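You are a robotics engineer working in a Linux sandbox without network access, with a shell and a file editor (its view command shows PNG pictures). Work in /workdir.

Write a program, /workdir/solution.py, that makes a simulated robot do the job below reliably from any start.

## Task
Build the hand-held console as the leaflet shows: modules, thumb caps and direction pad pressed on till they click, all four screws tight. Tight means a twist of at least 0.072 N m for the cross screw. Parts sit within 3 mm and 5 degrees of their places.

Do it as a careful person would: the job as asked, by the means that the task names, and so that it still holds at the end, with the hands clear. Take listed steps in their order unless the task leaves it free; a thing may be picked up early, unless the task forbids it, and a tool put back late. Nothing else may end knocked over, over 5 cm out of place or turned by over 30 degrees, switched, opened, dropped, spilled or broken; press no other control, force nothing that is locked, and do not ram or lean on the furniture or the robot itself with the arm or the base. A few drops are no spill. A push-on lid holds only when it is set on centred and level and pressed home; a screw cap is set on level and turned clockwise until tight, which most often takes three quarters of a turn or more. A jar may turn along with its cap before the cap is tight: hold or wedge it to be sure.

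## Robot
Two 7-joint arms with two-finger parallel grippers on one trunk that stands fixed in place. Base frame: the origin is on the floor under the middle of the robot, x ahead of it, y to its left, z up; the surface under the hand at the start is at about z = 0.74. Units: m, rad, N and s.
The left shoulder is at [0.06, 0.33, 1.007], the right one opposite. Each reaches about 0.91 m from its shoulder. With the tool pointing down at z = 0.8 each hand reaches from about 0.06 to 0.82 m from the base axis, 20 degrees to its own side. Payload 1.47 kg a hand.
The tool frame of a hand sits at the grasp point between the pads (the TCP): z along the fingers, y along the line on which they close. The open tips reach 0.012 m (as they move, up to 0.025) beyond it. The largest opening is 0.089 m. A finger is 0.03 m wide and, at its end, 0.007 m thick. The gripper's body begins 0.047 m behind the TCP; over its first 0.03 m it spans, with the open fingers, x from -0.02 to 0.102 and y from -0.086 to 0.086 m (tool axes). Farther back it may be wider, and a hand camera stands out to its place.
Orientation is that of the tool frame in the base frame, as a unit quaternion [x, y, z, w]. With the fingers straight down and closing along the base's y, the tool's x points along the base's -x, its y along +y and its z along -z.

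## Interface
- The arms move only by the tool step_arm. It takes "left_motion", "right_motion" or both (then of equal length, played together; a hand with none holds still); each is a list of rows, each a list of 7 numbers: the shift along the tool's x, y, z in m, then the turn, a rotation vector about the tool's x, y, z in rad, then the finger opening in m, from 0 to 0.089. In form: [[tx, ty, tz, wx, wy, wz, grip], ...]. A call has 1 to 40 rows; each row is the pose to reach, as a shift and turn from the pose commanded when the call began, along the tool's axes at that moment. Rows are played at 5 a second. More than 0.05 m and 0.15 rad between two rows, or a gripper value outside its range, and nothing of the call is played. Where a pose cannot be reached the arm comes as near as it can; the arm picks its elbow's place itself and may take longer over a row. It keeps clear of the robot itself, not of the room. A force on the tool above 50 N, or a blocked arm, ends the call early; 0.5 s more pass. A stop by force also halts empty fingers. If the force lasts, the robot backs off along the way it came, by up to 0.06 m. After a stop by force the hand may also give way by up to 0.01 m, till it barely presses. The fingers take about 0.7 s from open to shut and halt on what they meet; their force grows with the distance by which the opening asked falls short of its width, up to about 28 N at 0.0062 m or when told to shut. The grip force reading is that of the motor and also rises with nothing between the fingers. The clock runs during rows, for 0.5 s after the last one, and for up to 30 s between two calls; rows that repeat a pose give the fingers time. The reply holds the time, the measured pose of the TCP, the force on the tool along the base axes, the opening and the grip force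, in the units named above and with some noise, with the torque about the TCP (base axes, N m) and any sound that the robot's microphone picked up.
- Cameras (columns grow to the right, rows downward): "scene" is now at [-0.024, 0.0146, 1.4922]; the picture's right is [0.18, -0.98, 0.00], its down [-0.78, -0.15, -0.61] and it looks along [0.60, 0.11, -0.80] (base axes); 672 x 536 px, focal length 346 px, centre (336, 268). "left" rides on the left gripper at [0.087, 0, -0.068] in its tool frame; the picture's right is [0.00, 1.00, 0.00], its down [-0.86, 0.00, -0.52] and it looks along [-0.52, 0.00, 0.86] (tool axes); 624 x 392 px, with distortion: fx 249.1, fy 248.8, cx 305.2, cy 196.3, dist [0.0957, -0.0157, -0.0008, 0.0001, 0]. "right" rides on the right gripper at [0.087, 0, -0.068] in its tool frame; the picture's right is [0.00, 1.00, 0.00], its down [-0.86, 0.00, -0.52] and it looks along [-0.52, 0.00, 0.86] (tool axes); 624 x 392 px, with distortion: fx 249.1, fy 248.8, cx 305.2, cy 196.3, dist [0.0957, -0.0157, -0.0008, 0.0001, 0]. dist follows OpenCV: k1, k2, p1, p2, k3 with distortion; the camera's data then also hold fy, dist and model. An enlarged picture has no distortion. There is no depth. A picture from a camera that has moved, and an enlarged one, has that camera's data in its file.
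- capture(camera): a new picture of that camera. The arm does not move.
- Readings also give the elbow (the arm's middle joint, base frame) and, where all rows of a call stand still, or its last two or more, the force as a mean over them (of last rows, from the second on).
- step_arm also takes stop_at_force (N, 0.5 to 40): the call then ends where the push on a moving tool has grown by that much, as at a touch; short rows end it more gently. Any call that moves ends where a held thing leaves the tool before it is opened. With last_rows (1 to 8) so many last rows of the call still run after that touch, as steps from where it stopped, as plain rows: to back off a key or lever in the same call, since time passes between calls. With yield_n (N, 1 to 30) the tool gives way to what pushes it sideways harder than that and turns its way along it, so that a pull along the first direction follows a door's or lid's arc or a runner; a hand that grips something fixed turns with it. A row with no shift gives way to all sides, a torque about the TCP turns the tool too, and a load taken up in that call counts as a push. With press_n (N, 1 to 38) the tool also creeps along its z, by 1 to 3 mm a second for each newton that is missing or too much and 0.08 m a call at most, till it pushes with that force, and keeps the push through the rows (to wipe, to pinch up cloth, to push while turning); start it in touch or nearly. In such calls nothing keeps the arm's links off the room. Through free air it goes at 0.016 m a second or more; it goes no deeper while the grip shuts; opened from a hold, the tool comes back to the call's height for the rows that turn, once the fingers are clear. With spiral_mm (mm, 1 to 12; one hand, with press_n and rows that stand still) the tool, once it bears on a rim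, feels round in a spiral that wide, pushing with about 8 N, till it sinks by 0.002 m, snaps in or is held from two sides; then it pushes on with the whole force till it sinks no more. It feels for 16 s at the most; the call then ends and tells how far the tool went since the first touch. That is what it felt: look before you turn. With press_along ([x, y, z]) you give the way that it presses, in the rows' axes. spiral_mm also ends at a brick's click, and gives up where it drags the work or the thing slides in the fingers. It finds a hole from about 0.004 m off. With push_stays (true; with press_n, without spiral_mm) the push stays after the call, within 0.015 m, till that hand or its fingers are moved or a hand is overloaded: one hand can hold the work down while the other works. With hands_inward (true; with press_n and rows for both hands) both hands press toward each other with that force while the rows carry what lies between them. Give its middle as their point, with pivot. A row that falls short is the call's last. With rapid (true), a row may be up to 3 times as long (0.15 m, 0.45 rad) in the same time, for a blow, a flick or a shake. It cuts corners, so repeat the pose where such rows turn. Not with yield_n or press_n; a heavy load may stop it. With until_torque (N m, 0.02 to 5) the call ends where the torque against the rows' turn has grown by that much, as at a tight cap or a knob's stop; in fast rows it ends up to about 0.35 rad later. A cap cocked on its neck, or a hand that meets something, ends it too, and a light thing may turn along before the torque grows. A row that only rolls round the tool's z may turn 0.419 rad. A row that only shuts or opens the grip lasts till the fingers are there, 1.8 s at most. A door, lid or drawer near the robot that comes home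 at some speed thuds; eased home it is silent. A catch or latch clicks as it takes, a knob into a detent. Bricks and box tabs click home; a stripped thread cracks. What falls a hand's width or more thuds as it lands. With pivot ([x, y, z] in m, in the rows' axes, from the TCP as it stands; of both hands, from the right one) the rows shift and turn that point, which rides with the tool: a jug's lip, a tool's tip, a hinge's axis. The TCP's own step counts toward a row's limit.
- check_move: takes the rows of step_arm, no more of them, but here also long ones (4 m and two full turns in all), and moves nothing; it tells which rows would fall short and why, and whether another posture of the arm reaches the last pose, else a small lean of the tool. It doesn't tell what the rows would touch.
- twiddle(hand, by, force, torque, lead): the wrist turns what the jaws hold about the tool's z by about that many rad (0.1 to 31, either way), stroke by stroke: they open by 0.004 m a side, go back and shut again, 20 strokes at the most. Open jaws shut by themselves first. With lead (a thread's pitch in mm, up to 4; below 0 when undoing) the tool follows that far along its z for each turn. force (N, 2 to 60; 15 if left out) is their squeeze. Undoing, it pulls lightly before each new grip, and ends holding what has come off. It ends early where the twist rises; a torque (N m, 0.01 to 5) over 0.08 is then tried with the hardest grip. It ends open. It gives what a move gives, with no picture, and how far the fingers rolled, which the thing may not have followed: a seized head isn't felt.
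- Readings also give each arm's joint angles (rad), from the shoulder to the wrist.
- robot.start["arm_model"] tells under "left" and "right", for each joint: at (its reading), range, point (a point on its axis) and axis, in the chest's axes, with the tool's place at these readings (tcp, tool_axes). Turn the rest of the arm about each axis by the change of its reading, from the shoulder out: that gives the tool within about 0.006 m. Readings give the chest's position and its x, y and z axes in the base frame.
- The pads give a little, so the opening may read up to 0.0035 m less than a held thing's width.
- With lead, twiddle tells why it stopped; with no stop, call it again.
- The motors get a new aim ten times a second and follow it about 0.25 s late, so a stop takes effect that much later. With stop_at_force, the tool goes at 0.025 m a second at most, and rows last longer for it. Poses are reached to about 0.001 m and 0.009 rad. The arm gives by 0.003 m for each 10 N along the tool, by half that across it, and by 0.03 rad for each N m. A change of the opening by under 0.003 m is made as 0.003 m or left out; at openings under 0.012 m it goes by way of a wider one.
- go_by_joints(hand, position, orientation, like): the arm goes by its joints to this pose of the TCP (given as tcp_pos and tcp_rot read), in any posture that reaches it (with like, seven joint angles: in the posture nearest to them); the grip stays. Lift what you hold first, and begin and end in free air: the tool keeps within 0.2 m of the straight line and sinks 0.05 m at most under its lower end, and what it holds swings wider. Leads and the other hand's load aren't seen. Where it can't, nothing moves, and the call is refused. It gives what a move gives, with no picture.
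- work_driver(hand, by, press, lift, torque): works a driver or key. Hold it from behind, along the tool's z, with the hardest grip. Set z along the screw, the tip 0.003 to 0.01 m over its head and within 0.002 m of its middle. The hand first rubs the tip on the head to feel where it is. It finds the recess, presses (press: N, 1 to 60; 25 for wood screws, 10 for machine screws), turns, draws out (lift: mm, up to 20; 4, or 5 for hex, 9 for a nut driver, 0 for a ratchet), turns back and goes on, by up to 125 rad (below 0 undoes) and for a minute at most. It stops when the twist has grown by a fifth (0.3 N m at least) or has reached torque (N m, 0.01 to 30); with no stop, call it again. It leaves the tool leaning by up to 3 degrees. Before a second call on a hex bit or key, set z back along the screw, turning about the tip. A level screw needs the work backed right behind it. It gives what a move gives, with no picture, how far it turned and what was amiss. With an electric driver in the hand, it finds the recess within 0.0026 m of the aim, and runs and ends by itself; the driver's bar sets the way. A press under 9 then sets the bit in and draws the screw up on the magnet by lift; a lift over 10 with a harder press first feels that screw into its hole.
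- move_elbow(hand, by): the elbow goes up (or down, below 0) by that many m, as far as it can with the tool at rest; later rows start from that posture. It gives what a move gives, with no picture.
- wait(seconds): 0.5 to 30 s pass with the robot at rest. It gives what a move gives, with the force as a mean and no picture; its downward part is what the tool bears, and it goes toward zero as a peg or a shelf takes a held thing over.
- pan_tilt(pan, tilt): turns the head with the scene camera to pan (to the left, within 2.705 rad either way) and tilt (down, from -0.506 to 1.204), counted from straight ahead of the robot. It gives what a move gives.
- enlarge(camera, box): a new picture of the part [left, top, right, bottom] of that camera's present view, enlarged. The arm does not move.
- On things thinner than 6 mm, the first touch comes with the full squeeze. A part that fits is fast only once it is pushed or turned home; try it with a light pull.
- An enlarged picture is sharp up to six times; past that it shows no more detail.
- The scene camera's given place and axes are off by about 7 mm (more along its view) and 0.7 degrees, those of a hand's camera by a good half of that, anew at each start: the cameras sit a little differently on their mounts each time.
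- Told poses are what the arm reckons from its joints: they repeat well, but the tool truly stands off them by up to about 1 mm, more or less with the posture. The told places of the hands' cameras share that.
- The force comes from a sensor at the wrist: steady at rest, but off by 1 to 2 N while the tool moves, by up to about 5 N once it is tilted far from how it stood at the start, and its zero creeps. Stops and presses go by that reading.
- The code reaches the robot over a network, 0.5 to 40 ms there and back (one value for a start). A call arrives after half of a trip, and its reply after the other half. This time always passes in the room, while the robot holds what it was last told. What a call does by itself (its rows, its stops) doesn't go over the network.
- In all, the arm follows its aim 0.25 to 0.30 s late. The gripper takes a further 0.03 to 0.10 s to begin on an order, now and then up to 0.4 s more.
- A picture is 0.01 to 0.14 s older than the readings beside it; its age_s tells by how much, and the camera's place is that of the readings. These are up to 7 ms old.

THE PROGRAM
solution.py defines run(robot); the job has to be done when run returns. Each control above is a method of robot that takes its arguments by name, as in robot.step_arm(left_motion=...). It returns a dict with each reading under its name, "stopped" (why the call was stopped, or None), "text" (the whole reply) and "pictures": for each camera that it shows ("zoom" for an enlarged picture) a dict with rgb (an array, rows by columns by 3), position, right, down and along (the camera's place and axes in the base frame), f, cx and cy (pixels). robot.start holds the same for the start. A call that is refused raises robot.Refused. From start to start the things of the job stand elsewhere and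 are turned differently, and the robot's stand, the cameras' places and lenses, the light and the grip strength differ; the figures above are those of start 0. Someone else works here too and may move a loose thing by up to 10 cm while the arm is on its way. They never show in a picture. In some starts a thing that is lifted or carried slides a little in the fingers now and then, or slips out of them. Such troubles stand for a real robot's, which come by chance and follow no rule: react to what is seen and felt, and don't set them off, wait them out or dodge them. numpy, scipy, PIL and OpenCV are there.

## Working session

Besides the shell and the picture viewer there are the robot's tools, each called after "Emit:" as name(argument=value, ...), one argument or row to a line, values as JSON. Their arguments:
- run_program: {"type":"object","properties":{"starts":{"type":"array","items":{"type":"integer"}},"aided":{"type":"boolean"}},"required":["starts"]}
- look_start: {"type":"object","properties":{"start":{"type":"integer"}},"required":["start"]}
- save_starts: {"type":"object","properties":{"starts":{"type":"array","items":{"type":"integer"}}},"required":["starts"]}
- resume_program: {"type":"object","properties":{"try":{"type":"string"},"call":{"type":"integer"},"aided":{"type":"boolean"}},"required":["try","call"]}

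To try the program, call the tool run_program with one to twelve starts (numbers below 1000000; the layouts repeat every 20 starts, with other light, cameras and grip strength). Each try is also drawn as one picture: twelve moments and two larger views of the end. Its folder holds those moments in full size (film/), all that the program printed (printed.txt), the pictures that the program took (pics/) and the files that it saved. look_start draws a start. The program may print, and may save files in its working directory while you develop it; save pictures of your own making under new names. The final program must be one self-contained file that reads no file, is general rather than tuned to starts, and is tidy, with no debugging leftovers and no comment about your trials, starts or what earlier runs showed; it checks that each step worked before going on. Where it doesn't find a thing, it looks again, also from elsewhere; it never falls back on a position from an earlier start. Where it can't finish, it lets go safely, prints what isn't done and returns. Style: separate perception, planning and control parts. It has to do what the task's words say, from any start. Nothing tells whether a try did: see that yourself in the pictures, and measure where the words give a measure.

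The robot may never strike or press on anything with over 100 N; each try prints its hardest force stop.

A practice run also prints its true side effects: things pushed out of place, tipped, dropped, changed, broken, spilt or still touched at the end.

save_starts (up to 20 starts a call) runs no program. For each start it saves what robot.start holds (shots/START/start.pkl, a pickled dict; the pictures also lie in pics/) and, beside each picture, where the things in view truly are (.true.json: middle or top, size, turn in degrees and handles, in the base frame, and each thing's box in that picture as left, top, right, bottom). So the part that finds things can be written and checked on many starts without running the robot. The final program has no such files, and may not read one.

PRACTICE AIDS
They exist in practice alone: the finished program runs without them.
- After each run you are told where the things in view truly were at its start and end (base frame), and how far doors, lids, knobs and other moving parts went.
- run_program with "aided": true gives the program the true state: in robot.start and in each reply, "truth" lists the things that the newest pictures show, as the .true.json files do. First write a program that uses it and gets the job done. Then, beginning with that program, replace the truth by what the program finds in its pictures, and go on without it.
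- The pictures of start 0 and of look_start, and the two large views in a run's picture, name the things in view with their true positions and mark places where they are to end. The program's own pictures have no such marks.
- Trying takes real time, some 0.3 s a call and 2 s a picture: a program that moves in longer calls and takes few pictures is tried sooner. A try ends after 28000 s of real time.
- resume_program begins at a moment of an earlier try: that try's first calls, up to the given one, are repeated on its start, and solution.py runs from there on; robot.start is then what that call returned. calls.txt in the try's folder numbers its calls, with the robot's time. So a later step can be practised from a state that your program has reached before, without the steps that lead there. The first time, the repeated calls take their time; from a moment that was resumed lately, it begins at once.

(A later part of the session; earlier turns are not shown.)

```bash
cd /workdir; cat src/f_control.py
```

```text
# ======================================================================== control

DRIVING_TORQUE, PROOF_TORQUE = 0.12, 0.11


class Setback(Exception):
    """Something did not go as planned; the step may be tried again."""


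class Slip(Setback):
    """A part has left the fingers at about this pose."""

    def __init__(self, shape, pose):
        super().__init__(f"the {shape.name} slipped out of the fingers")
        self.shape, self.pose = shape, pose


class Camera:
    """Takes enlarged pictures of the place that matters."""

    def __init__(self, robot, name, picture):
        self.robot, self.name = robot, name
        self.focal = float(picture["f"])
        self.centre = np.array([picture["cx"], picture["cy"]])
        self.size = np.array(picture["rgb"].shape[1::-1], float)

    def boxes(self, pose, points, pixel, most):
        """At most so many boxes that cover the points, as near to the wanted pixel size as that allows."""
        local = apply(inverse(pose), points)
        local = local[local[:, 2] > 0.03]
        if not len(local):
            return []
        spots = local[:, :2] / local[:, 2:] * self.focal + self.centre
        low, high = (np.clip(corner, 0, self.size) for corner in (spots.min(axis=0), spots.max(axis=0)))
        zoom = np.clip(np.median(local[:, 2]) / (self.focal * pixel), 1, 6)
        while True:
            side = self.size / zoom
            counts = np.maximum(np.ceil((high - low - 0.05 * side) / (0.95 * side)), 1).astype(int)
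            if counts.prod() <= most or zoom == 1:
                break
            zoom = max(1, zoom * 0.95)
        starts = [np.clip(np.linspace(a, b - s, n) if n > 1 else [(a + b - s) / 2], 0, limit - s)
                  for a, b, s, n, limit in zip(low, high, side, counts, self.size)]
        return [[float(v) for v in (x, y, x + side[0], y + side[1])] for y in starts[1] for x in starts[0]]

    def pictures(self, pose, points, pixel, most):
        return [self.robot.enlarge(camera=self.name, box=box)["pictures"]["zoom"]
                for box in self.boxes(pose, points, pixel, most)]


class Hand:
    """One arm with its gripper and camera. Its pose is reckoned in the same frame as its pictures."""

    def __init__(self, robot, side, room):
        start = robot.start
        self.robot, self.side, self.room = robot, side, room
        self.arm = Kinematics(start["arm_model"][side], frame(np.array(start["chest axes"]).T, start["chest position"]))
        self.camera = Camera(robot, side, start["pictures"][side])
        self.mount, self.calibrated = np.eye(4), False
        self.bias = np.eye(4)
        self.bench = BENCH
        self.parked = False
        self.load = None
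        self.snaps = 0
        self.note(start)
        self.opening = self.width

    def note(self, reply):
        def reading(name):
            return reply[f"{self.side}_{name}"]
        self.reading = frame(Rotation.from_quat(reading("tcp_rot")).as_matrix(), reading("tcp_pos"))
        self.joints = np.array(reading("joint angles"))
        self.force, self.moment = np.array(reading("force")), np.array(reading("moment"))
        self.width = float(reading("grip_width"))
        self.stopped, self.text = reply.get("stopped"), reply.get("text", "")
        self.snaps += any("snap" in line for line in self.text.splitlines() if line.startswith("heard"))

    @property
    def pose(self):
        return frame(self.bias[:3, :3] @ self.reading[:3, :3], self.reading[:3, 3] + self.bias[:3, 3])

    def photograph(self, points, pixel=0.15 * MM, most=1):
        pictures = self.camera.pictures(self.pose @ CAMERA @ self.mount, points, pixel, most)
        views = [View(picture, self.mount) for picture in pictures]
        if not views:
            raise Setback("the place is out of the camera's sight")
        tool = views[0].told @ inverse(CAMERA)
        self.bias = frame(tool[:3, :3] @ self.reading[:3, :3].T, tool[:3, 3] - self.reading[:3, 3])
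        for view in views:
            view.covers = [(gripper_solids(self.width), tool)]
        return views

    def outline(self):
        """Points on the gripper and on what it holds, in the tool frame."""
        points = np.r_[BODY, finger_points(max(self.opening, self.width))]
        return points if self.load is None else np.r_[points, apply(self.load.hold, corners_of(self.load.shape))]

    def check_load(self):
        if self.load is not None and (self.width < self.load.width - 3.5 * MM or "left the" in (self.stopped or "")):
            load, self.load = self.load, None
            raise Slip(load.shape, self.pose @ load.hold)

    def play(self, steps, **options):
        """Plays rows, each a shift and turn from the present pose."""
        rows = [[*map(float, step), float(self.opening)] for step in steps]
        self.parked = False
        self.note(self.robot.step_arm(**{f"{self.side}_motion": rows}, **options))
        self.check_load()

    def rest(self):
        """Stands still for a moment, which gives a steady force reading."""
        self.play([np.zeros(6)] * 2)
        return self.force

    def glide(self, target, pace=0.02, **options):
        """Goes straight to the target, by at most `pace` in a row. Tells whether it came there unstopped."""
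        while True:
            way = untwist(inverse(self.pose) @ target)
            count = int(max(1, np.ceil(np.linalg.norm(way[:3]) / pace), np.ceil(np.linalg.norm(way[3:]) / 0.12)))
            self.play([way * (k + 1) / count for k in range(min(count, 40))], **options)
            if self.stopped or count <= 40:
                return not self.stopped

    def settle(self, target, points=((0, 0, 0.025),), tolerance=0.35 * MM):
        """Corrects the pose until the given points of the tool are over their places.

        The arm does not answer to very small changes, so each correction is made as a little hop.
        """
        for _ in range(3):
            miss = apply(target, points) - apply(self.pose, points)
            if np.linalg.norm(miss[:, :2], axis=1).max() < tolerance and np.abs(miss[:, 2]).max() < 2 * tolerance:
                break
            self.play([untwist(inverse(self.pose) @ pose) for pose in (shift(z=2.6 * MM) @ target, target)])
            if self.stopped:
                raise Setback("the hand met something")

    def set_fingers(self, opening):
        self.opening = float(np.clip(opening, 0, WIDE_OPEN))
        self.play([np.zeros(6)] * 2)

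    def raised(self, pose):
        """The pose, lifted until the fingers and their load pass over everything on the bench."""
        return shift(z=max(0.0, ABOVE_ALL - apply(pose, self.outline())[:, 2].min())) @ pose

    def rise(self):
        above = self.raised(self.pose)
        if above[2, 3] - self.pose[2, 3] > 0.004:
            self.glide(above, 0.015)

    def course(self, goal):
        """Postures that lead to the goal clear of the leaflet and of the things on the bench."""
        points, courses = self.outline(), []
        for back, up in ((0, 0), (0, 0.03), (0.05, 0), (0, 0.07), (0.1, 0), (0.06, 0.07), (0.16, 0.03), (0.12, 0.12)):
            stations = [shift(-back * (pose[0, 3] > 0.5), 0, up) @ pose
                        for pose in (self.pose, goal) if up or (back and pose[0, 3] > 0.5)]
            postures = [self.joints]
            for station in stations + [goal]:
                joints = self.arm.solve(station)
                postures += [] if joints is None else self.arm.route(postures[-1], joints)
            if joints is None:
                raise Setback("the arm does not reach there")
            swept = [apply(self.arm.forward(a + (b - a) * s)[0], points)
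                     for a, b in zip(postures, postures[1:]) for s in np.linspace(0, 1, 9)]
            gaps, heights = [self.room.gap(at) for at in swept], [at[:, 2].min() for at in swept]
            lack = max(min(0.02, gaps[0] - 0.002, gaps[-1] - 0.002) - min(gaps),
                       min(ABOVE_ALL, heights[0], heights[-1]) - 0.009 - min(heights))
            courses.append((lack, postures[1:]))
            if lack < 0:
                break
        return min(courses, key=lambda entry: entry[0])[1]

    def swing(self, goal):
        """Goes by the joints to a pose in free air."""
        postures = self.course(goal)
        self.parked = False
        for joints in postures:
            pose = goal if joints is postures[-1] else self.arm.forward(joints)[0]
            quaternion = Rotation.from_matrix(self.bias[:3, :3].T @ pose[:3, :3]).as_quat()
            try:
                self.note(self.robot.go_by_joints(hand=self.side, position=(pose[:3, 3] - self.bias[:3, 3]).tolist(),
                                                  orientation=quaternion.tolist(), like=joints.tolist()))
            except self.robot.Refused:
                self.glide(pose, 0.03, stop_at_force=10)
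                if np.linalg.norm(self.pose[:3, 3] - pose[:3, 3]) > 0.005:
                    raise Setback("the arm finds no way there") from None
            self.check_load()
            if self.stopped:
                raise Setback(f"the arm was stopped ({self.stopped})")

    def travel(self, target):
        """Rises, crosses over to the target and comes down to it."""
        self.rise()
        above = self.raised(target)
        way = untwist(inverse(self.pose) @ above)
        if np.linalg.norm(way[:3]) < 0.13 and np.linalg.norm(way[3:]) < 0.4:
            self.glide(above, 0.03)
        else:
            self.swing(above)
        if above[2, 3] - target[2, 3] > 1 * MM and not self.glide(target, 0.01, stop_at_force=5):
            raise Setback("the hand met something on its way down")

    def park(self):
        """Takes the arm out of the other's way and out of the head camera's sight."""
        if not self.parked:
            side = np.sign(self.arm.shoulder[1])
            place = (0.2, side * 0.68, 1.0) if self.load is None else (0.45, side * 0.6, 0.98)
            self.travel(flat(*place, side * 1.2) @ DOWN)
            self.parked = True

    def feel_down(self, distance, force=3.0, pace=0.6 * MM):
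        """Goes down slowly until it touches. Tells whether it did."""
        return not self.glide(shift(z=-distance) @ self.pose, pace, stop_at_force=force)

    def press(self, forces):
        """Pushes along the tool, harder each time until something snaps, and eases off. Tells whether it snapped."""
        snaps = self.snaps
        for force in forces:
            self.play([np.zeros(6)] * 7, press_n=force, yield_n=1)
            if self.snaps > snaps:
                break
        for lighter in (25, 15, 8, 3, 1):
            if lighter < force:
                self.play([np.zeros(6)] * 5, press_n=lighter, yield_n=1)
        return self.snaps > snaps

    def work_driver(self):
        """Drives the screw under the screwdriver's tip. Tells whether it ended on a rising twist."""
        for _ in range(3):
            self.note(self.robot.work_driver(hand=self.side, by=60, press=10, lift=4, torque=DRIVING_TORQUE))
            self.check_load()
            if self.stopped:
                break
        return "twist" in (self.stopped or "")

    def bears_twist(self, tip):
        """Turns the pressed screwdriver on by little steps. Tells whether the screw holds against the proof torque."""
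        self.play([np.zeros(6)] * 8, press_n=10)
        idle, turned = self.moment[2], 0.0
        while self.moment[2] - idle < PROOF_TORQUE and turned < 0.4:
            self.play([np.r_[0, 0, 0, 0, 0, 0.018]] * 4, press_n=10, pivot=tip.tolist())
            turned += 0.018
        held = self.moment[2] - idle >= PROOF_TORQUE
        self.play([np.r_[0, 0, -2.5 * MM, 0, 0, -0.02]] * 2, pivot=tip.tolist())
        return held

    def withdraw(self):
        """Draws straight back from what the fingers have let go of, and rises."""
        self.glide(self.pose @ shift(z=-0.012), 3 * MM)
        self.rise()

    def let_go(self, opening):
        self.load = None
        self.set_fingers(opening)


class Load:
    """A part between the fingers: its pose in the tool frame, the opening that it gives, and how it was taken."""

    def __init__(self, shape, hold, width, grip=None, source=None):
        self.shape, self.hold, self.width, self.grip, self.source = shape, hold, width, grip, source
```

```bash
cd /workdir; sed -n 1,330p src/g_job.py
```

```text
# ======================================================================== the job: looking

class Lookout:
    """Moves the cameras to where they are needed, and keeps what they have shown."""

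    def __init__(self, robot, hands, room, console, planner):
        self.robot, self.hands, self.room, self.console, self.planner = robot, hands, room, console, planner
        self.head = Camera(robot, "scene", robot.start["pictures"]["scene"])
        self.survey = None
        self.taken, self.refuted, self.last_seen = [], [], {}

    def use(self, hand):
        for other in self.hands:
            if other is not hand:
                other.park()
        return hand

    def look_over_bench(self, pan=0.1):
        for hand in self.hands:
            hand.park()
        self.robot.pan_tilt(pan=pan, tilt=0.88)
        camera = View(self.robot.capture(camera="scene")["pictures"]["scene"]).camera
        area = np.array([(x, y, BENCH) for x in (0.2, 0.94) for y in (-0.5, 0.7)])
        self.survey = Survey([View(picture) for picture in self.head.pictures(camera, area, 0.7 * MM, 8)], BENCH)
        self.taken = []
        foot = self.survey.leaflet()
        if foot is not None:
            self.room.foot = shift(-0.008) @ foot

    def candidates(self, shape):
        survey = self.survey
        points = survey.plan.points
        allowed = (points[..., 0] < self.room.foot[0, 3]) & (points[..., 1] < 0.6) & (points[..., 1] > -0.5)
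        if self.console.pose is not None and shape is not BACK:
            allowed &= ~survey.covered_by(BACK, self.console.pose, 0)
        for place in [place for kind, place in self.taken if kind is shape]:
            allowed &= ~survey.covered_by(shape, place, 8 * MM)
        rated = [(rating - 0.3 * sum(kind is shape and apart(pose, place) < 0.012 for kind, place in self.refuted), pose)
                 for rating, pose in survey.candidates(shape, allowed)]
        return [pose for rating, pose in sorted(rated, key=lambda entry: -entry[0]) if rating > 0]

    def as_surveyed(self, shape, pose):
        """Where the head camera shows a part that a hand's camera has found at this pose."""
        return track(shape, flat(*pose[:2, 3], BENCH, yaw_of(pose)), self.survey.views, 0.03).pose

    def hover_over(self, point, distance):
        """Brings a hand's camera over the point. Returns the hand, or None where none gets there."""
        way = self.planner.viewpoint(point, distance, self.hands)
        if np.isinf(way.cost):
            return None
        hand = self.use(way.hand)
        hand.rise()
        if hand.load is None:
            hand.opening = WIDE_OPEN
        hand.travel(way.goal)
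        if hand.load is None and hand.width < WIDE_OPEN - 0.005:
            hand.set_fingers(WIDE_OPEN)
        return hand

    def inspect(self, shape, guess, doubt):
        """Looks closely for the part near a guessed pose. Returns None where it is not there."""
        hand = self.hover_over(guess[:3, 3], max(0.19, 1.9 * (shape.radius + doubt)))
        if hand is None:
            return None
        step = float(np.clip(shape.radius / 60, 0.35 * MM, 1.5 * MM))
        wide = hand.photograph(square_round(guess, shape.radius + doubt), step / 2, 2)
        blockers = self.console.blockers(but=shape)
        bases = hand.bench + (shape.rests if hand.calibrated else np.linspace(-0.008, 0.008, 4))
        rated = recognise(shape, wide, guess[:2, 3] - doubt, guess[:2, 3] + doubt, bases, step, blockers)
        if not rated or rated[0][0] < 0.3:
            return None
        pose = rated[0][1].pose
        views = hand.photograph(bounds(shape, pose, 0.004), 0.15 * MM, 3)
        rating, result = best_turn(shape, pose, views, step, 0.25 if shape is BOARD else 0.01, blockers)
        return Found(shape, result.pose, Clutter(wide, shape, result.pose, hand.bench)) if rating > 0.55 else None

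    def find_console(self):
        """Looks for the console round its last place, first from afar and then closely."""
        shell = self.console.top_shell()
        before = self.console.pose_of(shell)
        guesses = search(shell, self.survey.views, before[:2, 3] - 0.13, before[:2, 3] + 0.13, before[2, 3], 2.5 * MM,
                         yaw_of(before) + np.arange(-1.5, 1.5, 0.02), 2)
        for _, guess in guesses:
            hand = self.hover_over(guess[:3, 3], 0.26)
            if hand is not None:
                views = hand.photograph(bounds(shell, guess, 0.025), 0.3 * MM, 3)
                result = track(shell, guess, views, 0.025, self.console.blockers(but=shell))
                if result.quality > 0.55:
                    return self.console.correct(shell, result.pose)
        raise Setback("the console is not to be seen")

    def find(self, shape):
        """Looks for a loose part until a close look confirms it."""
        if shape in self.last_seen:
            found = self.inspect(shape, self.last_seen.pop(shape), 0.03)
            if found is not None:
                return found
            self.look_over_bench()
        for pan in (0.1, -0.15, 0.35, 0.1):
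            for guess in self.candidates(shape)[:3]:
                found = self.inspect(shape, guess, 0.028)
                if found is not None:
                    return found
                self.refuted.append((shape, guess))
            self.look_over_bench(pan)
        raise Setback(f"no {shape.name} is to be seen")

    def calibrate(self, hand, pose):
        """Finds how the hand's camera sits, by looking at the back shell from many sides. Returns the shell's pose."""
        self.use(hand).set_fingers(WIDE_OPEN)
        poses = self.planner.calibration_poses(hand, pose)
        if len(poses) < 3:
            raise Setback("the back shell cannot be seen from enough sides")
        sightings = []
        for tool in poses:
            try:
                hand.travel(tool)
            except Setback:
                continue
            views = hand.photograph(bounds(BACK, pose, 0.008), 0.2 * MM, 3)
            doubt = 0.014 if len(sightings) < 3 else 0.005
            result = track(BACK, pose, views, doubt, rises=np.arange(0.001 - doubt, doubt, 0.004))
            result = fit(BACK, result.pose, views, [0.005] * 3 + [0.02] * 3, np.array([1.5, 1, 0.6, 0.4]) * MM)
            if result.quality > 0.7:
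                sightings.append((views[0].told, hand.mount, result))
                hand.mount, pose, misses = camera_mount(sightings)
        if len(sightings) < min(5, len(poses)) or np.median(misses) > 1.2 * MM:
            hand.mount = np.eye(4)
            raise Setback("the looks at the back shell do not agree")
        hand.bench, hand.calibrated = pose[2, 3], True
        return pose

    def sight_loose(self, hand, shape, pose):
        """Measures a part that lies within a few millimetres of the pose. Returns its pose and the pictures."""
        views = hand.photograph(bounds(shape, pose, 0.008), most=2)
        blockers = self.console.blockers(but=shape)
        if tilt_of(pose) > 0.06:
            result = settle_fit(shape, pose, views, 0.003, 0.06, blockers)
        else:
            result = track(shape, levelled(pose), views, 0.006, blockers)
        if result.quality < 0.5:
            raise Setback(f"the {shape.name} is no longer where it was")
        return result.pose, views

    def sight_again(self, hand, shape, pose, earlier):
        """Sharpens a part's pose by a second look from another place."""
        views = hand.photograph(bounds(shape, pose, 0.003), most=2)
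        blockers = self.console.blockers(but=shape)
        pose = settle_fit(shape, pose, earlier + views, 1 * MM, 0.02, blockers).pose
        if settle_fit(shape, pose, views, 0.6 * MM, blockers=blockers).quality < 0.4:
            raise Setback(f"the {shape.name} is no longer where it was")
        return pose

    def sight_load(self, hand, sure=True):
        """Measures how the part sits between the fingers. Unless it has to be `sure`, a poor look is let pass."""
        load = hand.load
        views = hand.photograph(bounds(load.shape, hand.pose @ load.hold, 0.005), most=3)
        result = held_fit(load.shape, load.hold, hand.pose, views)
        if result.quality >= 0.45:
            load.hold = inverse(hand.pose) @ result.pose
        elif sure:
            raise Setback(f"the {load.shape.name} does not sit in the fingers as it should")

    def sight_offered(self, hand, giver, driver, from_behind):
        """Measures where the screwdriver is that the other hand holds out at about this pose."""
        views = hand.photograph(bounds(LYING_DRIVER, driver @ inverse(LYING_DRIVER.own), 0.005), most=3)
        for view in views:
            view.covers.append((gripper_solids(giver.width), giver.pose))
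        if from_behind:
            result = blade_fit(driver, views, 6 * MM, swinging=False)
        else:
            result = fit(DRIVER, driver, views, [0.003] * 3 + [0.005, 0.005, 1e-4], np.geomspace(5 * MM, 0.6 * MM, 6))
        if result.quality < 0.45:
            raise Setback("the screwdriver is not where the other hand holds it out")
        return result.pose

    def photograph_seat(self, hand, step):
        seat = self.console.pose @ step.seat
        reach = max(0.05, step.shape.radius + 0.015)
        points = bounds(step.guide, self.console.pose_of(step.guide), 0.003)
        views = hand.photograph(seat[:3, 3] + np.clip(points - seat[:3, 3], -reach, reach), most=3)
        if hand.load is not None:
            for view in views:
                view.covers.append((hand.load.shape.solids, hand.pose @ hand.load.hold))
        return views

    def sight_console(self, guide, views, doubt):
        """Corrects the console's pose by one of its parts."""
        before, blockers = self.console.pose_of(guide), self.console.blockers(but=guide)
        if doubt > 1.5 * MM:
            result = track(guide, levelled(before), views, doubt, blockers)
        else:
            result = settle_fit(guide, before, views, doubt, 0.004, blockers)
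        if result.quality < 0.45:
            raise Setback("the console is no longer where it was")
        self.console.correct(guide, result.pose)

    def sight_seated(self, hand, step, seat):
        """Checks, from two places, that the part has stayed in its seat."""
        console, body, seat = self.console, step.shape.body, seat @ step.shape.own
        tool, views = hand.pose, []
        hand.opening = WIDE_OPEN
        for backs in ((0,), (0.07, 0.04, 0.02, -0.03)):
            hand.travel(self.planner.first_within_reach(hand, [shift(z=0.015) @ tool @ shift(-back) for back in backs]))
            views += hand.photograph(bounds(body, console.pose @ seat, 0.03), most=2)
        if body is not FRONT:
            blockers = console.blockers(but=step.guide) + [(body.solids, console.pose @ seat)]
            guide = track(step.guide, levelled(console.pose_of(step.guide)), views, 0.008, blockers)
            if guide.quality < 0.45:
                raise Setback("the console is no longer where it was")
            console.correct(step.guide, guide.pose)
        result = seated_fit(body, console.pose @ seat, views, console.blockers())
        miss = untwist(inverse(console.pose @ seat) @ result.pose)
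        print("seated", body.name, miss * 1e3, round(result.quality, 2))
        if result.quality < 0.45 or np.linalg.norm(miss[:2]) > 2.8 * MM:
            self.last_seen[step.shape] = console.pose @ seat
            raise Setback(f"the {body.name} does not sit in its place")

    def sight_blade(self, hand):
        """Measures how the screwdriver that is held from behind sits in the hand. Returns its tip in the tool frame."""
        own = hand.load.hold @ LYING_DRIVER.own
        views = hand.photograph(square_round(hand.pose @ own @ shift(z=DRIVER_TIP), 0.025), 0.1 * MM)
        result = blade_fit(hand.pose @ own, views, 6 * MM, swinging=True)
        if result.quality < 0.6:
            raise Setback("the screwdriver does not sit in the fingers as it should")
        hand.load.hold = inverse(hand.pose) @ result.pose @ inverse(LYING_DRIVER.own)
        return tip_of(hand.load)


# ======================================================================== the job: handling

class Handler:
    """Takes things up, lays them down and passes the screwdriver from hand to hand."""

    def __init__(self, planner, lookout):
        self.planner, self.lookout = planner, lookout

    def pick(self, shape, way):
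        """Takes the part, after a last look from the side of the fingers and from just above it."""
        hand, grip, lookout = way.hand, way.grip, self.lookout
        lookout.last_seen[shape] = way.start
        lookout.use(hand).rise()
        hand.opening = grip.opening
        lift = shift(z=max(0.0, shape.size[2] - grip.tips) + 0.012)
        hand.travel(self.planner.first_within_reach(
            hand, [lift @ way.start @ grip.tool @ shift(-back, 0, -0.02) for back in (0.05, 0.025, 0)]))
        if abs(hand.width - grip.opening) > 3 * MM:
            hand.set_fingers(grip.opening)
        pose, views = lookout.sight_loose(hand, shape, way.start)
        hand.travel(lift @ pose @ grip.tool)
        pose = lookout.sight_again(hand, shape, pose, views)
        grasp = pose @ grip.tool
        self.planner.failed_grasps.append(grasp)
        if grip.slant:
            lift = shift(*-lift[2, 3] / abs(grasp[2, 2]) * grasp[:3, 2])
        hand.settle(lift @ grasp, tolerance=0.5 * MM)
        if not hand.glide(grasp, 1.5 * MM, stop_at_force=3.5):
            if hand.pose[2, 3] - grasp[2, 3] > 1.2 * MM:
                raise Setback(f"the fingers met something beside the {shape.name}")
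            grasp = shift(z=hand.pose[2, 3] - grasp[2, 3] + 0.5 * MM) @ grasp
        hand.settle(grasp, tolerance=0.7 * MM)
        hand.set_fingers(grip.width - 8 * MM)
        if not -3.6 * MM < hand.width - grip.width < 2.5 * MM:
            raise Setback(f"the fingers did not close on the {shape.name}")
        hold, width = inverse(hand.pose) @ pose, hand.width
        hold[1, 3] = inverse(grip.tool)[1, 3]
        if not hand.glide(shift(z=0.006) @ hand.pose, 2 * MM, stop_at_force=8):
            raise Setback(f"the {shape.name} does not come away")
        self.planner.failed_grasps.pop()
        hand.load = Load(shape, hold, width, grip, pose)
        lookout.taken.append((shape, pose))
        hand.check_load()
        hand.rise()

    def put_down(self, hand, pose):
        """Sets the held part on the bench."""
        load = hand.load
        pose = flat(*pose[:2, 3], hand.bench, yaw_of(pose))
        self.lookout.use(hand).travel(hand.raised(pose @ inverse(load.hold)))
        self.lookout.sight_load(hand, sure=False)
        hand.travel(shift(z=0.02) @ pose @ inverse(load.hold))
        hand.feel_down(0.024, pace=1 * MM)
        self.lookout.last_seen[load.shape] = hand.pose @ load.hold
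        hand.let_go(load.grip.opening)
        hand.withdraw()

    def pass_over(self, giver, taker, driver, tool, width):
        """Passes the screwdriver, which the giver holds at the pose `driver`, to a hand that takes it at `tool`."""
        taker.opening = width + 0.028
        taker.travel(driver @ tool @ shift(z=-0.1))
        taker.set_fingers(taker.opening)
        try:
            for back in (0.1, 0.06):
                taker.glide(driver @ tool @ shift(z=-back), 0.01)
                driver = self.lookout.sight_offered(taker, giver, driver, from_behind=tool is FROM_BEHIND)
            if not taker.glide(driver @ tool, 0.005, stop_at_force=4):
                raise Setback("the hand met something as it reached for the screwdriver")
            taker.set_fingers(0)
            if abs(taker.width - width) > 4 * MM:
                raise Setback("the fingers did not close on the screwdriver")
        except Setback:
            taker.let_go(width + 0.028)
            taker.glide(taker.pose @ shift(z=-0.09), 0.01)
            raise
        hold = inverse(taker.pose) @ driver @ inverse(LYING_DRIVER.own)
        load = Load(LYING_DRIVER, hold, taker.width, giver.load.grip, giver.load.source)
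        giver.let_go(giver.width + 0.025)
        giver.glide(giver.pose @ shift(z=-0.08), 0.01)
        taker.load = load
        giver.park()


class Fitter:
    """Brings parts to their seats in the console."""

    NUDGES = [(0, 0), (0, 0), (0.7, 0), (-0.7, 0), (0, 0.7), (0, -0.7)]

    def __init__(self, console, planner, lookout, handler):
        self.console, self.planner, self.lookout, self.handler = console, planner, lookout, handler

    def fetch(self, step):
        """Takes up the step's part so that it can be fitted, by way of a place on the bench if need be."""
        for last in (False, False, True):
            found = self.lookout.find(step.shape)
            way = self.planner.to_seat(step, found)
            if way.cost > 4 and not last:
                self.lookout.look_over_bench()
                relay = self.planner.to_relay(step, found, self.lookout.survey)
                if relay.cost + 1 < way.cost:
```

```bash
cd /workdir; sed -n 331,600p src/g_job.py; cat dev/harness.py dev/m1.py dev/m2.py; cat lg mk
```

```text
                    self.handler.pick(step.shape, relay)
                    self.handler.put_down(relay.hand, relay.goal)
                    continue
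            if np.isinf(way.cost):
                self.lookout.refuted.append((step.shape, found.pose))
                raise Setback(f"no hand can bring the {step.shape.name} to its place")
            self.handler.pick(step.shape, way)
            return way

    def offer(self, hand, step, seat):
        """Brings the held part just over its seat, measuring both on the way. Returns the tool's pose at the seat."""
        def target():
            return self.console.pose @ seat @ inverse(hand.load.hold)
        lookout = self.lookout
        asides = {FRONT: [(0, 0.1), (0, -0.1), (0, 0.06), (0, -0.06)], LYING_SCREW: [(0, 0, -0.03)]}.get(
            step.shape, [(-0.06, 0), (-0.04, 0), (-0.02, 0)])
        hand.travel(self.planner.first_within_reach(
            hand, [shift(z=step.entry + 0.03) @ target() @ shift(*aside) for aside in asides + [(0, 0)]]))
        lookout.sight_load(hand)
        views = lookout.photograph_seat(hand, step)
        lookout.sight_console(step.guide, views, 0.006)
        hand.travel(shift(z=step.entry + 0.005) @ target())
        lookout.sight_load(hand)
        lookout.sight_console(step.guide, views + lookout.photograph_seat(hand, step), 0.8 * MM)
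        leading = corners_of(step.shape)[::2] * 0.7
        if step.shape is LYING_SCREW:
            leading = apply(LYING_SCREW.own, [(0, 0, SCREW_TIP)])
        hand.settle(shift(z=step.entry + 0.002) @ target(), apply(hand.load.hold, leading))
        return target()

    def lower(self, hand, step, target):
        """Lowers the held part until it rests. Tells whether it went in."""
        hand.rest()
        depth = hand.pose[2, 3] - target[2, 3] + (-0.003 if step.shape is FRONT else 0.0015)
        hand.feel_down(depth, *((1.5, 0.4 * MM) if step.shape is LYING_SCREW else ()))
        hand.rest()
        print("short by", round(1e3 * (hand.pose[2, 3] - target[2, 3]), 2))
        return hand.pose[2, 3] - target[2, 3] < step.slack

    def press_home(self, hand, step, pose):
        """Presses on the part's top with the shut fingers."""
        crown = apply(pose, step.crown)
        tool = flat(*crown, yaw_of(hand.pose)) @ DOWN @ shift(z=-finger_reach(0))
        hand.set_fingers(0)
        hand.travel(shift(z=0.006) @ tool)
        hand.feel_down(0.014)
        hand.press((10, 18, 26, 34))
        hand.withdraw()

    def install(self, step):
        way = self.fetch(step)
        hand, seat = way.hand, inverse(self.console.pose) @ way.goal
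        snaps = hand.snaps
        if not any(self.lower(hand, step, self.offer(hand, step, shift(x * MM, y * MM) @ seat)) for x, y in self.NUDGES):
            raise Setback(f"the {step.shape.name} does not go into its place")
        if step.forces and hand.snaps == snaps:
            hand.press(step.forces)
        pose = self.lookout.last_seen[step.shape] = hand.pose @ hand.load.hold
        hand.let_go(way.grip.width + 7 * MM)
        hand.withdraw()
        if step.forces and hand.snaps == snaps:
            self.press_home(hand, step, pose)
            if hand.snaps == snaps:
                raise Setback(f"the {step.shape.name} does not click home")
        self.lookout.sight_seated(hand, step, seat)
        self.console.fitted.append((step.shape.body, step.seat))
        self.lookout.last_seen.pop(step.shape)


class Fastener:
    """Works with the screwdriver. One hand takes it by the neck, the other takes it over from behind and drives."""

    def __init__(self, hands, console, planner, lookout, handler):
        self.hands, self.console, self.planner, self.lookout, self.handler = hands, console, planner, lookout, handler
        self.home = self.beside = self.driving = None

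    def holder(self):
        return next((hand for hand in self.hands if hand.load is not None and hand.load.shape is LYING_DRIVER), None)

    def pick_up(self, hands, home):
        """Takes the screwdriver from the bench with one of the hands, so that it can be laid at its `home`."""
        found = self.lookout.find(LYING_DRIVER)
        self.home = found.pose if self.home is None else self.home
        way = self.planner.choose(found, [(0, self.home if home else found.pose)], LOOSE_GRIPS[LYING_DRIVER],
                                  self.planner.bench_cost, hands)
        if np.isinf(way.cost):
            raise Setback("no hand reaches the screwdriver")
        self.handler.pick(LYING_DRIVER, way)
        way.hand.set_fingers(0)

    def take_from_behind(self):
        """Returns the hand that drives, with the screwdriver in it."""
        if self.holder() is None:
            self.driving = self.planner.driving_hand()
            self.pick_up([hand for hand in self.hands if hand is not self.driving], home=False)
        giver = self.holder()
        if giver is not self.driving:
            self.lookout.use(giver)
            self.lookout.sight_load(giver)
            self.beside = inverse(spun(giver.load.hold @ LYING_DRIVER.own, UP))
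            giver.travel(self.planner.meeting(giver, self.driving, self.beside) @ self.beside)
            self.lookout.sight_load(giver)
            driver = spun(giver.pose @ giver.load.hold @ LYING_DRIVER.own, giver.pose[:3, 2])
            self.handler.pass_over(giver, self.driving, driver, FROM_BEHIND, HANDLE_WIDTH)
        return self.lookout.use(self.driving)

    def hover(self, hand, step, x, y, height):
        """Brings the tip over a point of the console, measuring both on the way."""
        def target(rise):
            point = apply(self.console.pose, (x, y, height + rise))
            way = self.planner.upright(hand, point, tip_of(hand.load))
            if np.isinf(way.cost):
                raise Setback("the screwdriver does not reach the screw")
            return way.goal
        for rise, doubt in ((0.014, 0.008), (0.002, 0.003)):
            hand.travel(target(rise))
            self.lookout.sight_console(FRONT, self.lookout.photograph_seat(hand, step), doubt)
            self.lookout.sight_blade(hand)
        hand.settle(target(0), [tip_of(hand.load)], 0.6 * MM)

    def feel_plate(self, hand, step):
        """Touches the front shell beside the screw, which tells how far the blade stands out of the hand."""
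        self.hover(hand, step, step.seat[0, 3] * 0.87, step.seat[1, 3], PLATE + 0.009)
        hand.rest()
        if not hand.feel_down(0.02, 2):
            raise Setback("the screwdriver's tip does not meet the front shell")
        hand.load.hold = shift(z=self.tip_height(hand) - PLATE) @ hand.load.hold
        hand.glide(shift(z=0.017) @ hand.pose, 3 * MM)

    def tip_height(self, hand):
        return apply(inverse(self.console.pose) @ hand.pose, tip_of(hand.load))[2]

    def tighten(self, step):
        hand = self.take_from_behind()
        self.feel_plate(hand, step)
        self.hover(hand, step, *step.seat[:2, 3], PLATE + 0.014)
        hand.rest()
        hand.feel_down(0.016, 2)
        print("head at", self.tip_height(hand) * 1e3)
        hand.glide(shift(z=0.006) @ hand.pose, 3 * MM)
        tight = hand.work_driver() and hand.bears_twist(tip_of(hand.load))
        height = self.tip_height(hand) - PLATE
        print("driven", tight, height * 1e3)
        hand.glide(shift(z=0.015) @ hand.pose, 3 * MM)
        if not (tight and 0.5 * MM < height < 3.8 * MM):
            raise Setback("the screw is not driven home")

    def put_back(self):
        if self.holder() is None:
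            self.pick_up(self.hands, home=True)
        elif self.holder() is self.driving and self.beside is not None:
            giver, taker = self.driving, next(hand for hand in self.hands if hand is not self.driving)
            self.lookout.use(giver).travel(self.planner.meeting(taker, giver, self.beside) @ FROM_BEHIND)
            self.lookout.sight_blade(giver)
            driver = spun(giver.pose @ giver.load.hold @ LYING_DRIVER.own, giver.pose[:3, 0])
            self.handler.pass_over(giver, taker, driver, self.beside, giver.load.grip.width + 1 * MM)
            own = taker.load.hold @ LYING_DRIVER.own
            wanted = inverse(taker.load.grip.tool) @ LYING_DRIVER.own
            taker.load.hold = spun(own, wanted[:3, 0]) @ inverse(LYING_DRIVER.own)
        self.beside = None
        self.handler.put_down(self.holder(), self.home)
        found = self.lookout.find(LYING_DRIVER)
        if apart(found.pose, self.home) > 0.025 or abs(wrap(yaw_of(found.pose) - yaw_of(self.home))) > 0.3:
            raise Setback("the screwdriver does not lie in its place")


# ======================================================================== the job: the order of work

class Workshop:
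    """Builds the console step by step, and takes stock and tries again after a setback."""

    TRIES = 5

    def __init__(self, robot):
        self.robot = robot
        room = Room()
        self.hands = [Hand(robot, side, room) for side in ("left", "right")]
        self.console = Console()
        self.planner = Planner(self.hands, room, self.console)
        self.lookout = Lookout(robot, self.hands, room, self.console, self.planner)
        self.handler = Handler(self.planner, self.lookout)
        self.fitter = Fitter(self.console, self.planner, self.lookout, self.handler)
        self.fastener = Fastener(self.hands, self.console, self.planner, self.lookout, self.handler)

    def set_up(self):
        """Learns how the cameras sit, and lays the back shell where both hands can work on it."""
        lookout, (left, right) = self.lookout, self.hands
        if lookout.survey is None:
            lookout.look_over_bench()
        found = lookout.find(BACK)
        if not left.calibrated:
            found.pose = lookout.calibrate(left, found.pose)
        seen_at = lookout.as_surveyed(BACK, found.pose)
        spot = work_spot(lookout.survey, seen_at, [hand.arm.shoulder for hand in self.hands])
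        if not np.allclose(spot, levelled(seen_at)):
            spot = flat(*(spot[:3, 3] + found.pose[:3, 3] - seen_at[:3, 3]),
                        yaw_of(found.pose) + wrap(yaw_of(spot) - yaw_of(seen_at)))
            way = self.planner.choose(found, [(0, spot)], LOOSE_GRIPS[BACK], self.planner.bench_cost, [left])
            if np.isfinite(way.cost):
                self.handler.pick(BACK, way)
                self.handler.put_down(left, spot)
                found = lookout.find(BACK)
        self.console.pose = lookout.calibrate(right, found.pose)
        self.console.fitted = [(BACK, np.eye(4))]

    def tasks(self):
        """What is to be done, in the leaflet's order: each a name, an action and its arguments."""
        def fitting(steps):
            return [(f"fit the {step.shape.name}", self.fitter.install, [step]) for step in steps]
        return ([("lay out the back shell", self.set_up, [])] + fitting(INNER_STEPS + SCREW_STEPS)
                + [("tighten a screw", self.fastener.tighten, [step]) for step in SCREW_STEPS]
                + [("put the screwdriver back", self.fastener.put_back, [])] + fitting(OUTER_STEPS))

    def clear_hands(self):
        """Opens fingers that hold nothing to be kept, and lifts both hands."""
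        for hand in self.hands:
            if not hand.parked:
                if hand.load is None:
                    hand.set_fingers(max(hand.opening, hand.width + 8 * MM))
                    hand.withdraw()
                hand.rise()

    def take_stock(self):
        """Looks at the bench and the console afresh, and lays a held part aside."""
        self.clear_hands()
        self.lookout.look_over_bench()
        if self.console.pose is not None:
            self.lookout.find_console()
        for hand in self.hands:
            if hand.load is not None and hand.load.shape is not LYING_DRIVER:
                self.handler.put_down(hand, self.planner.aside(hand, self.lookout.survey))

    def persist(self, action, arguments):
        """Tells whether the action succeeded within a few tries."""
        for attempt in range(self.TRIES):
            try:
                if attempt:
                    self.take_stock()
                action(*arguments)
                return True
            except (Setback, self.robot.Refused) as trouble:
                print(f"setback: {trouble}")
                if isinstance(trouble, Slip):
                    self.lookout.last_seen[trouble.shape] = flat(*trouble.pose[:2, 3], BENCH, yaw_of(trouble.pose))
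        return False

    def stand_down(self):
        """Lays down whatever is still held and takes the hands clear."""
        if self.fastener.holder() is not None:
            self.persist(self.fastener.put_back, [])
        if any(hand.load is not None for hand in self.hands):
            self.persist(self.take_stock, [])
        self.persist(self.clear_hands, [])
        for hand in self.hands:
            self.persist(hand.park, [])


def run(robot):
    shop = Workshop(robot)
    tasks = shop.tasks()
    while tasks and shop.persist(*tasks[0][1:]):
        tasks.pop(0)
    shop.stand_down()
    print("Not done: " + "; ".join(name for name, _, _ in tasks) if tasks else "The console is built.")


# ---------------- dev harness
import sys, glob, pickle, time, traceback, os, re
np.set_printoptions(precision=2, suppress=True, linewidth=220)
_LOG = open('log.txt', 'w', buffering=1)
_print = print
def print(*a):
    _print(*a, file=_LOG)
    if not str(a[0]).startswith(('short by', 'seated')): _SAID.append(' '.join(map(str, a)))
_SAID = []
def log(*a): _print(*a, file=_LOG)
def fmt(X): return '(%.1f %.1f %.1f yaw %.1f tilt %.1f)' % (*(X[:3, 3] * 1e3), np.degrees(yaw_of(X)), np.degrees(tilt_of(X)))
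SHAPES = {s.name + ('*' if isinstance(s, Turned) else ''): s for s in globals().values() if isinstance(s, Shape)}
class Spy:
    def __init__(s, r, n=0): s.r = r; s.n = n; s.start = r.start; s.Refused = r.Refused; s.t = time.time(); s.truth = {}; s.pics = 0
    def __getattr__(s, name):
        f = getattr(s.r, name)
        def call(**k):
            t = time.time()
            try: o = f(**k)
            except s.Refused as e: log('  REFUSED', name, e); s.n += COUNT_REFUSED; raise
            s.n += 1
            for x in o.get('truth', []) or []: s.truth.setdefault(x['name'], []).append(x)
            if name in ('enlarge', 'capture'):
                for p in o['pictures'].values(): p['n'] = s.n
                return o
            side = k.get('hand') or ('left' if 'left_motion' in k else 'right')
            rows = k.get(side + '_motion'); rest = {a: b for a, b in k.items() if not a.endswith('motion') and a not in ('hand', 'position', 'orientation', 'like')}
            extra = ' | '.join(l for l in o['text'].split('\n') if l.strip() and not re.match(r'(time|left_|right_|chest|head pan|truth|left joints allow|right joints allow)', l))
            R = Rotation.from_quat(o[side + '_tcp_rot']).as_matrix()
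            log('  #%d t%.0f r%.1f %s %s' % (s.n, o['time'], time.time() - t, name[:4], side[0]), '%dx%s' % (len(rows), np.array(rows[-1]) * 1e3) if rows else np.array(o[side + '_joint angles']), rest or '',
                'p', np.array(o[side + '_tcp_pos']) * 1e3, 'F', np.array(o[side + '_force']), 'M', np.array(o[side + '_moment']) * 1e3, 'w%.1f g%.0f' % (o[side + '_grip_width'] * 1e3, o[side + '_grasp_force']), extra[:400], 'STOP:' + o['stopped'] if o.get('stopped') else '')
            return o
        return call
COUNT_REFUSED = 1
_view = View.__init__
def _vinit(s, picture, *a, **k): _view(s, picture, *a, **k); s.n = picture.get('n', 0); s.picture = picture
View.__init__ = _vinit
_FITS = []
_T0 = time.time()
def _show(x): return x.name if isinstance(x, Shape) else x.side if isinstance(x, Hand) else x.shape.name if isinstance(x, (Step, Found)) else fmt(x) if getattr(x, 'shape', 0) == (4, 4) else ('way %.2f %s' % (x.cost, x.hand.side if x.hand else '') + (' w%.0f slant %.2f' % (x.grip.width * 1e3, x.grip.slant) if x.grip else '') + (' to ' + fmt(x.goal) if x.goal is not None else '')) if isinstance(x, Way) else ''
def _wrap(C, name):
    f = getattr(C, name)
    def g(s, *a, **k):
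        if C is not Planner: log('>', name, *map(_show, a), '[%.0fs]' % (time.time() - _T0))
        r = f(s, *a, **k)
        if C is Planner and getattr(a[1], 'clutter', 0) is not None: log('>', name, _show(r))
        return r
    setattr(C, name, g)
for _C in (Workshop, Lookout, Handler, Fitter, Fastener):
    for _n in [n for n in vars(_C) if n[0] != '_' and n not in ('use', 'photograph_seat', 'holder', 'tip_height', 'persist', 'tasks', 'hover_over') and not n.startswith('sight') and callable(getattr(_C, n))]: _wrap(_C, _n)
_wrap(Planner, 'to_seat'); _wrap(Planner, 'to_relay')
_depth = [0]
def _spyfit(name):
    f = globals()[name]
    def g(shape, *a, **k):
        _depth[0] += 1
        try: r = f(shape, *a, **k)
        finally: _depth[0] -= 1
        if _depth[0] == 0:
            views = next(x for x in a if isinstance(x, list) and x and isinstance(x[0], View))
            rating, res = (r[0] if r else (0, None)) if isinstance(r, list) else r if isinstance(r, tuple) else (-1, r)
            if res is not None and len(views[0].covers):
                log('   ', name, shape.name, [v.n for v in views], fmt(res.pose), 'q%.2f s%.0f' % (res.quality, res.support), 'rating %.2f' % rating if rating >= 0 else '',
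                    'moved', untwist(inverse(a[1]) @ res.pose @ inverse(a[0])) * 1e3 if name == 'held_fit' else untwist(inverse(a[0]) @ res.pose) * 1e3 if getattr(a[0], 'shape', 0) == (4, 4) else '')
                if len(views[0].covers): _FITS.append((name, [n for n, x in SHAPES.items() if x is shape][0], res.pose, a[0] if getattr(a[0], 'shape', 0) == (4, 4) else None, [(v.n, {k: x for k, x in v.picture.items() if k != 'rgb'}, v.mount, v.covers) for v in views]))
        return r
    globals()[name] = g
for _n in ('fit', 'settle_fit', 'track', 'best_turn', 'recognise', 'held_fit', 'seated_fit'): _spyfit(_n)
_bf = blade_fit
def blade_fit(pose, views, doubt, swinging):
    _depth[0] += 1
    try: r = _bf(pose, views, doubt, swinging)
    finally: _depth[0] -= 1
    log('    blade_fit', [v.n for v in views], 'q%.2f c%.2f' % (r.quality, tip_contrast(r.pose, views)), 'tip moved', apply(inverse(pose) @ r.pose, (0, 0, DRIVER_TIP)) * 1e3 + [0, 0, 103.3])
    _FITS.append(('blade', 'blade*', r.pose, pose, [(v.n, {k: x for k, x in v.picture.items() if k != 'rgb'}, v.mount, v.covers) for v in views]))
    return r
_cm = camera_mount
def camera_mount(s):
    r = _cm(s); log('    mount', untwist(r[0]) * 1e3, fmt(r[1]), np.array(r[2]) * 1e3); return r
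class _P(pickle.Pickler):
    def persistent_id(s, o):
        if isinstance(o, Spy): return ('robot',)
        if isinstance(o, Shape): return ('shape', [n for n, x in SHAPES.items() if x is o][0])
        if isinstance(o, Survey): return ('survey', [v.picture for v in o.views])
        if isinstance(o, type) and o.__name__ in globals() and globals()[o.__name__] is o and o.__module__ == Workshop.__module__: return ('class', o.__name__)
def checkpoint(shop, tag):
    with open('ck_%s.pkl' % tag, 'wb') as f: _P(f).dump((shop.robot.n, shop))
    log('CHECKPOINT', tag, 'call', shop.robot.n)
def restore(robot, path):
    spy = Spy(robot)
    class U(pickle.Unpickler):
        def persistent_load(s, p):
            return spy if p[0] == 'robot' else SHAPES[p[1]] if p[0] == 'shape' else globals()[p[1]] if p[0] == 'class' else Survey([View(x) for x in p[1]], BENCH)
    spy.n, shop = U(open(path, 'rb')).load()
    return shop
def resume(robot, path, n=None):
    shop = restore(robot, glob.glob('/workdir/runs/' + path)[0])
    if n: shop.robot.n = n
    if not hasattr(shop, 'handler'):
        shop.handler = Handler(shop.planner, shop.lookout)
        shop.fitter = Fitter(shop.console, shop.planner, shop.lookout, shop.handler)
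        shop.fastener = Fastener(shop.hands, shop.console, shop.planner, shop.lookout, shop.handler)
    if 'left_tcp_pos' in robot.start:
        for h in shop.hands: h.note(robot.start)
    return shop
def go(shop, first=0, last=99):
    for k, (name, action, arguments) in list(enumerate(shop.tasks()))[first:last + 1]:
        log('TASK', k, name)
        if not shop.persist(action, arguments): print('FAILED', k, name); break
        checkpoint(shop, k)
    else: print('DONE')
    if last == 99: shop.stand_down()
def run(robot):
    try: main(robot)
    except Exception: log(traceback.format_exc()); _SAID.append(" < ".join(f.name for f in traceback.extract_tb(sys.exc_info()[2])[::-1] if f.name != "g") + " " + repr(sys.exc_info()[1]))
    pickle.dump(_FITS, open('fits.pkl', 'wb'))
    _print('\n'.join(_SAID)[-1500:])
def main(robot):
    go(Workshop(Spy(robot)))
def main(robot):
    shop = resume(robot, '020*/ck_7.pkl')
    shop.lookout.look_over_bench()
    go(shop, 9)
#!/bin/bash
# lg RUN [pattern-from] [n] : brief log without robot calls
f=$(ls -d runs/$1*)/log.txt
grep -v '^  #' $f | grep -v '^> \(offer\|lower\|candidates\|fetch\|take_from\)' | sed 's/ tilt 0.0//; s/  */ /g' | awk -v p="${2:-.}" '$0~p{f=1} f' | head -${3:-60} | cut -c1-${4:-170}
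#!/bin/bash
cd /workdir
if [ -n "$1" ]; then cat src/*.py dev/harness.py dev/$1.py > solution.py; else cat src/*.py > solution.py; fi
python3 -m py_compile solution.py && (python3 -m pyflakes solution.py 2>/dev/null | grep -v redefinition | head)
```

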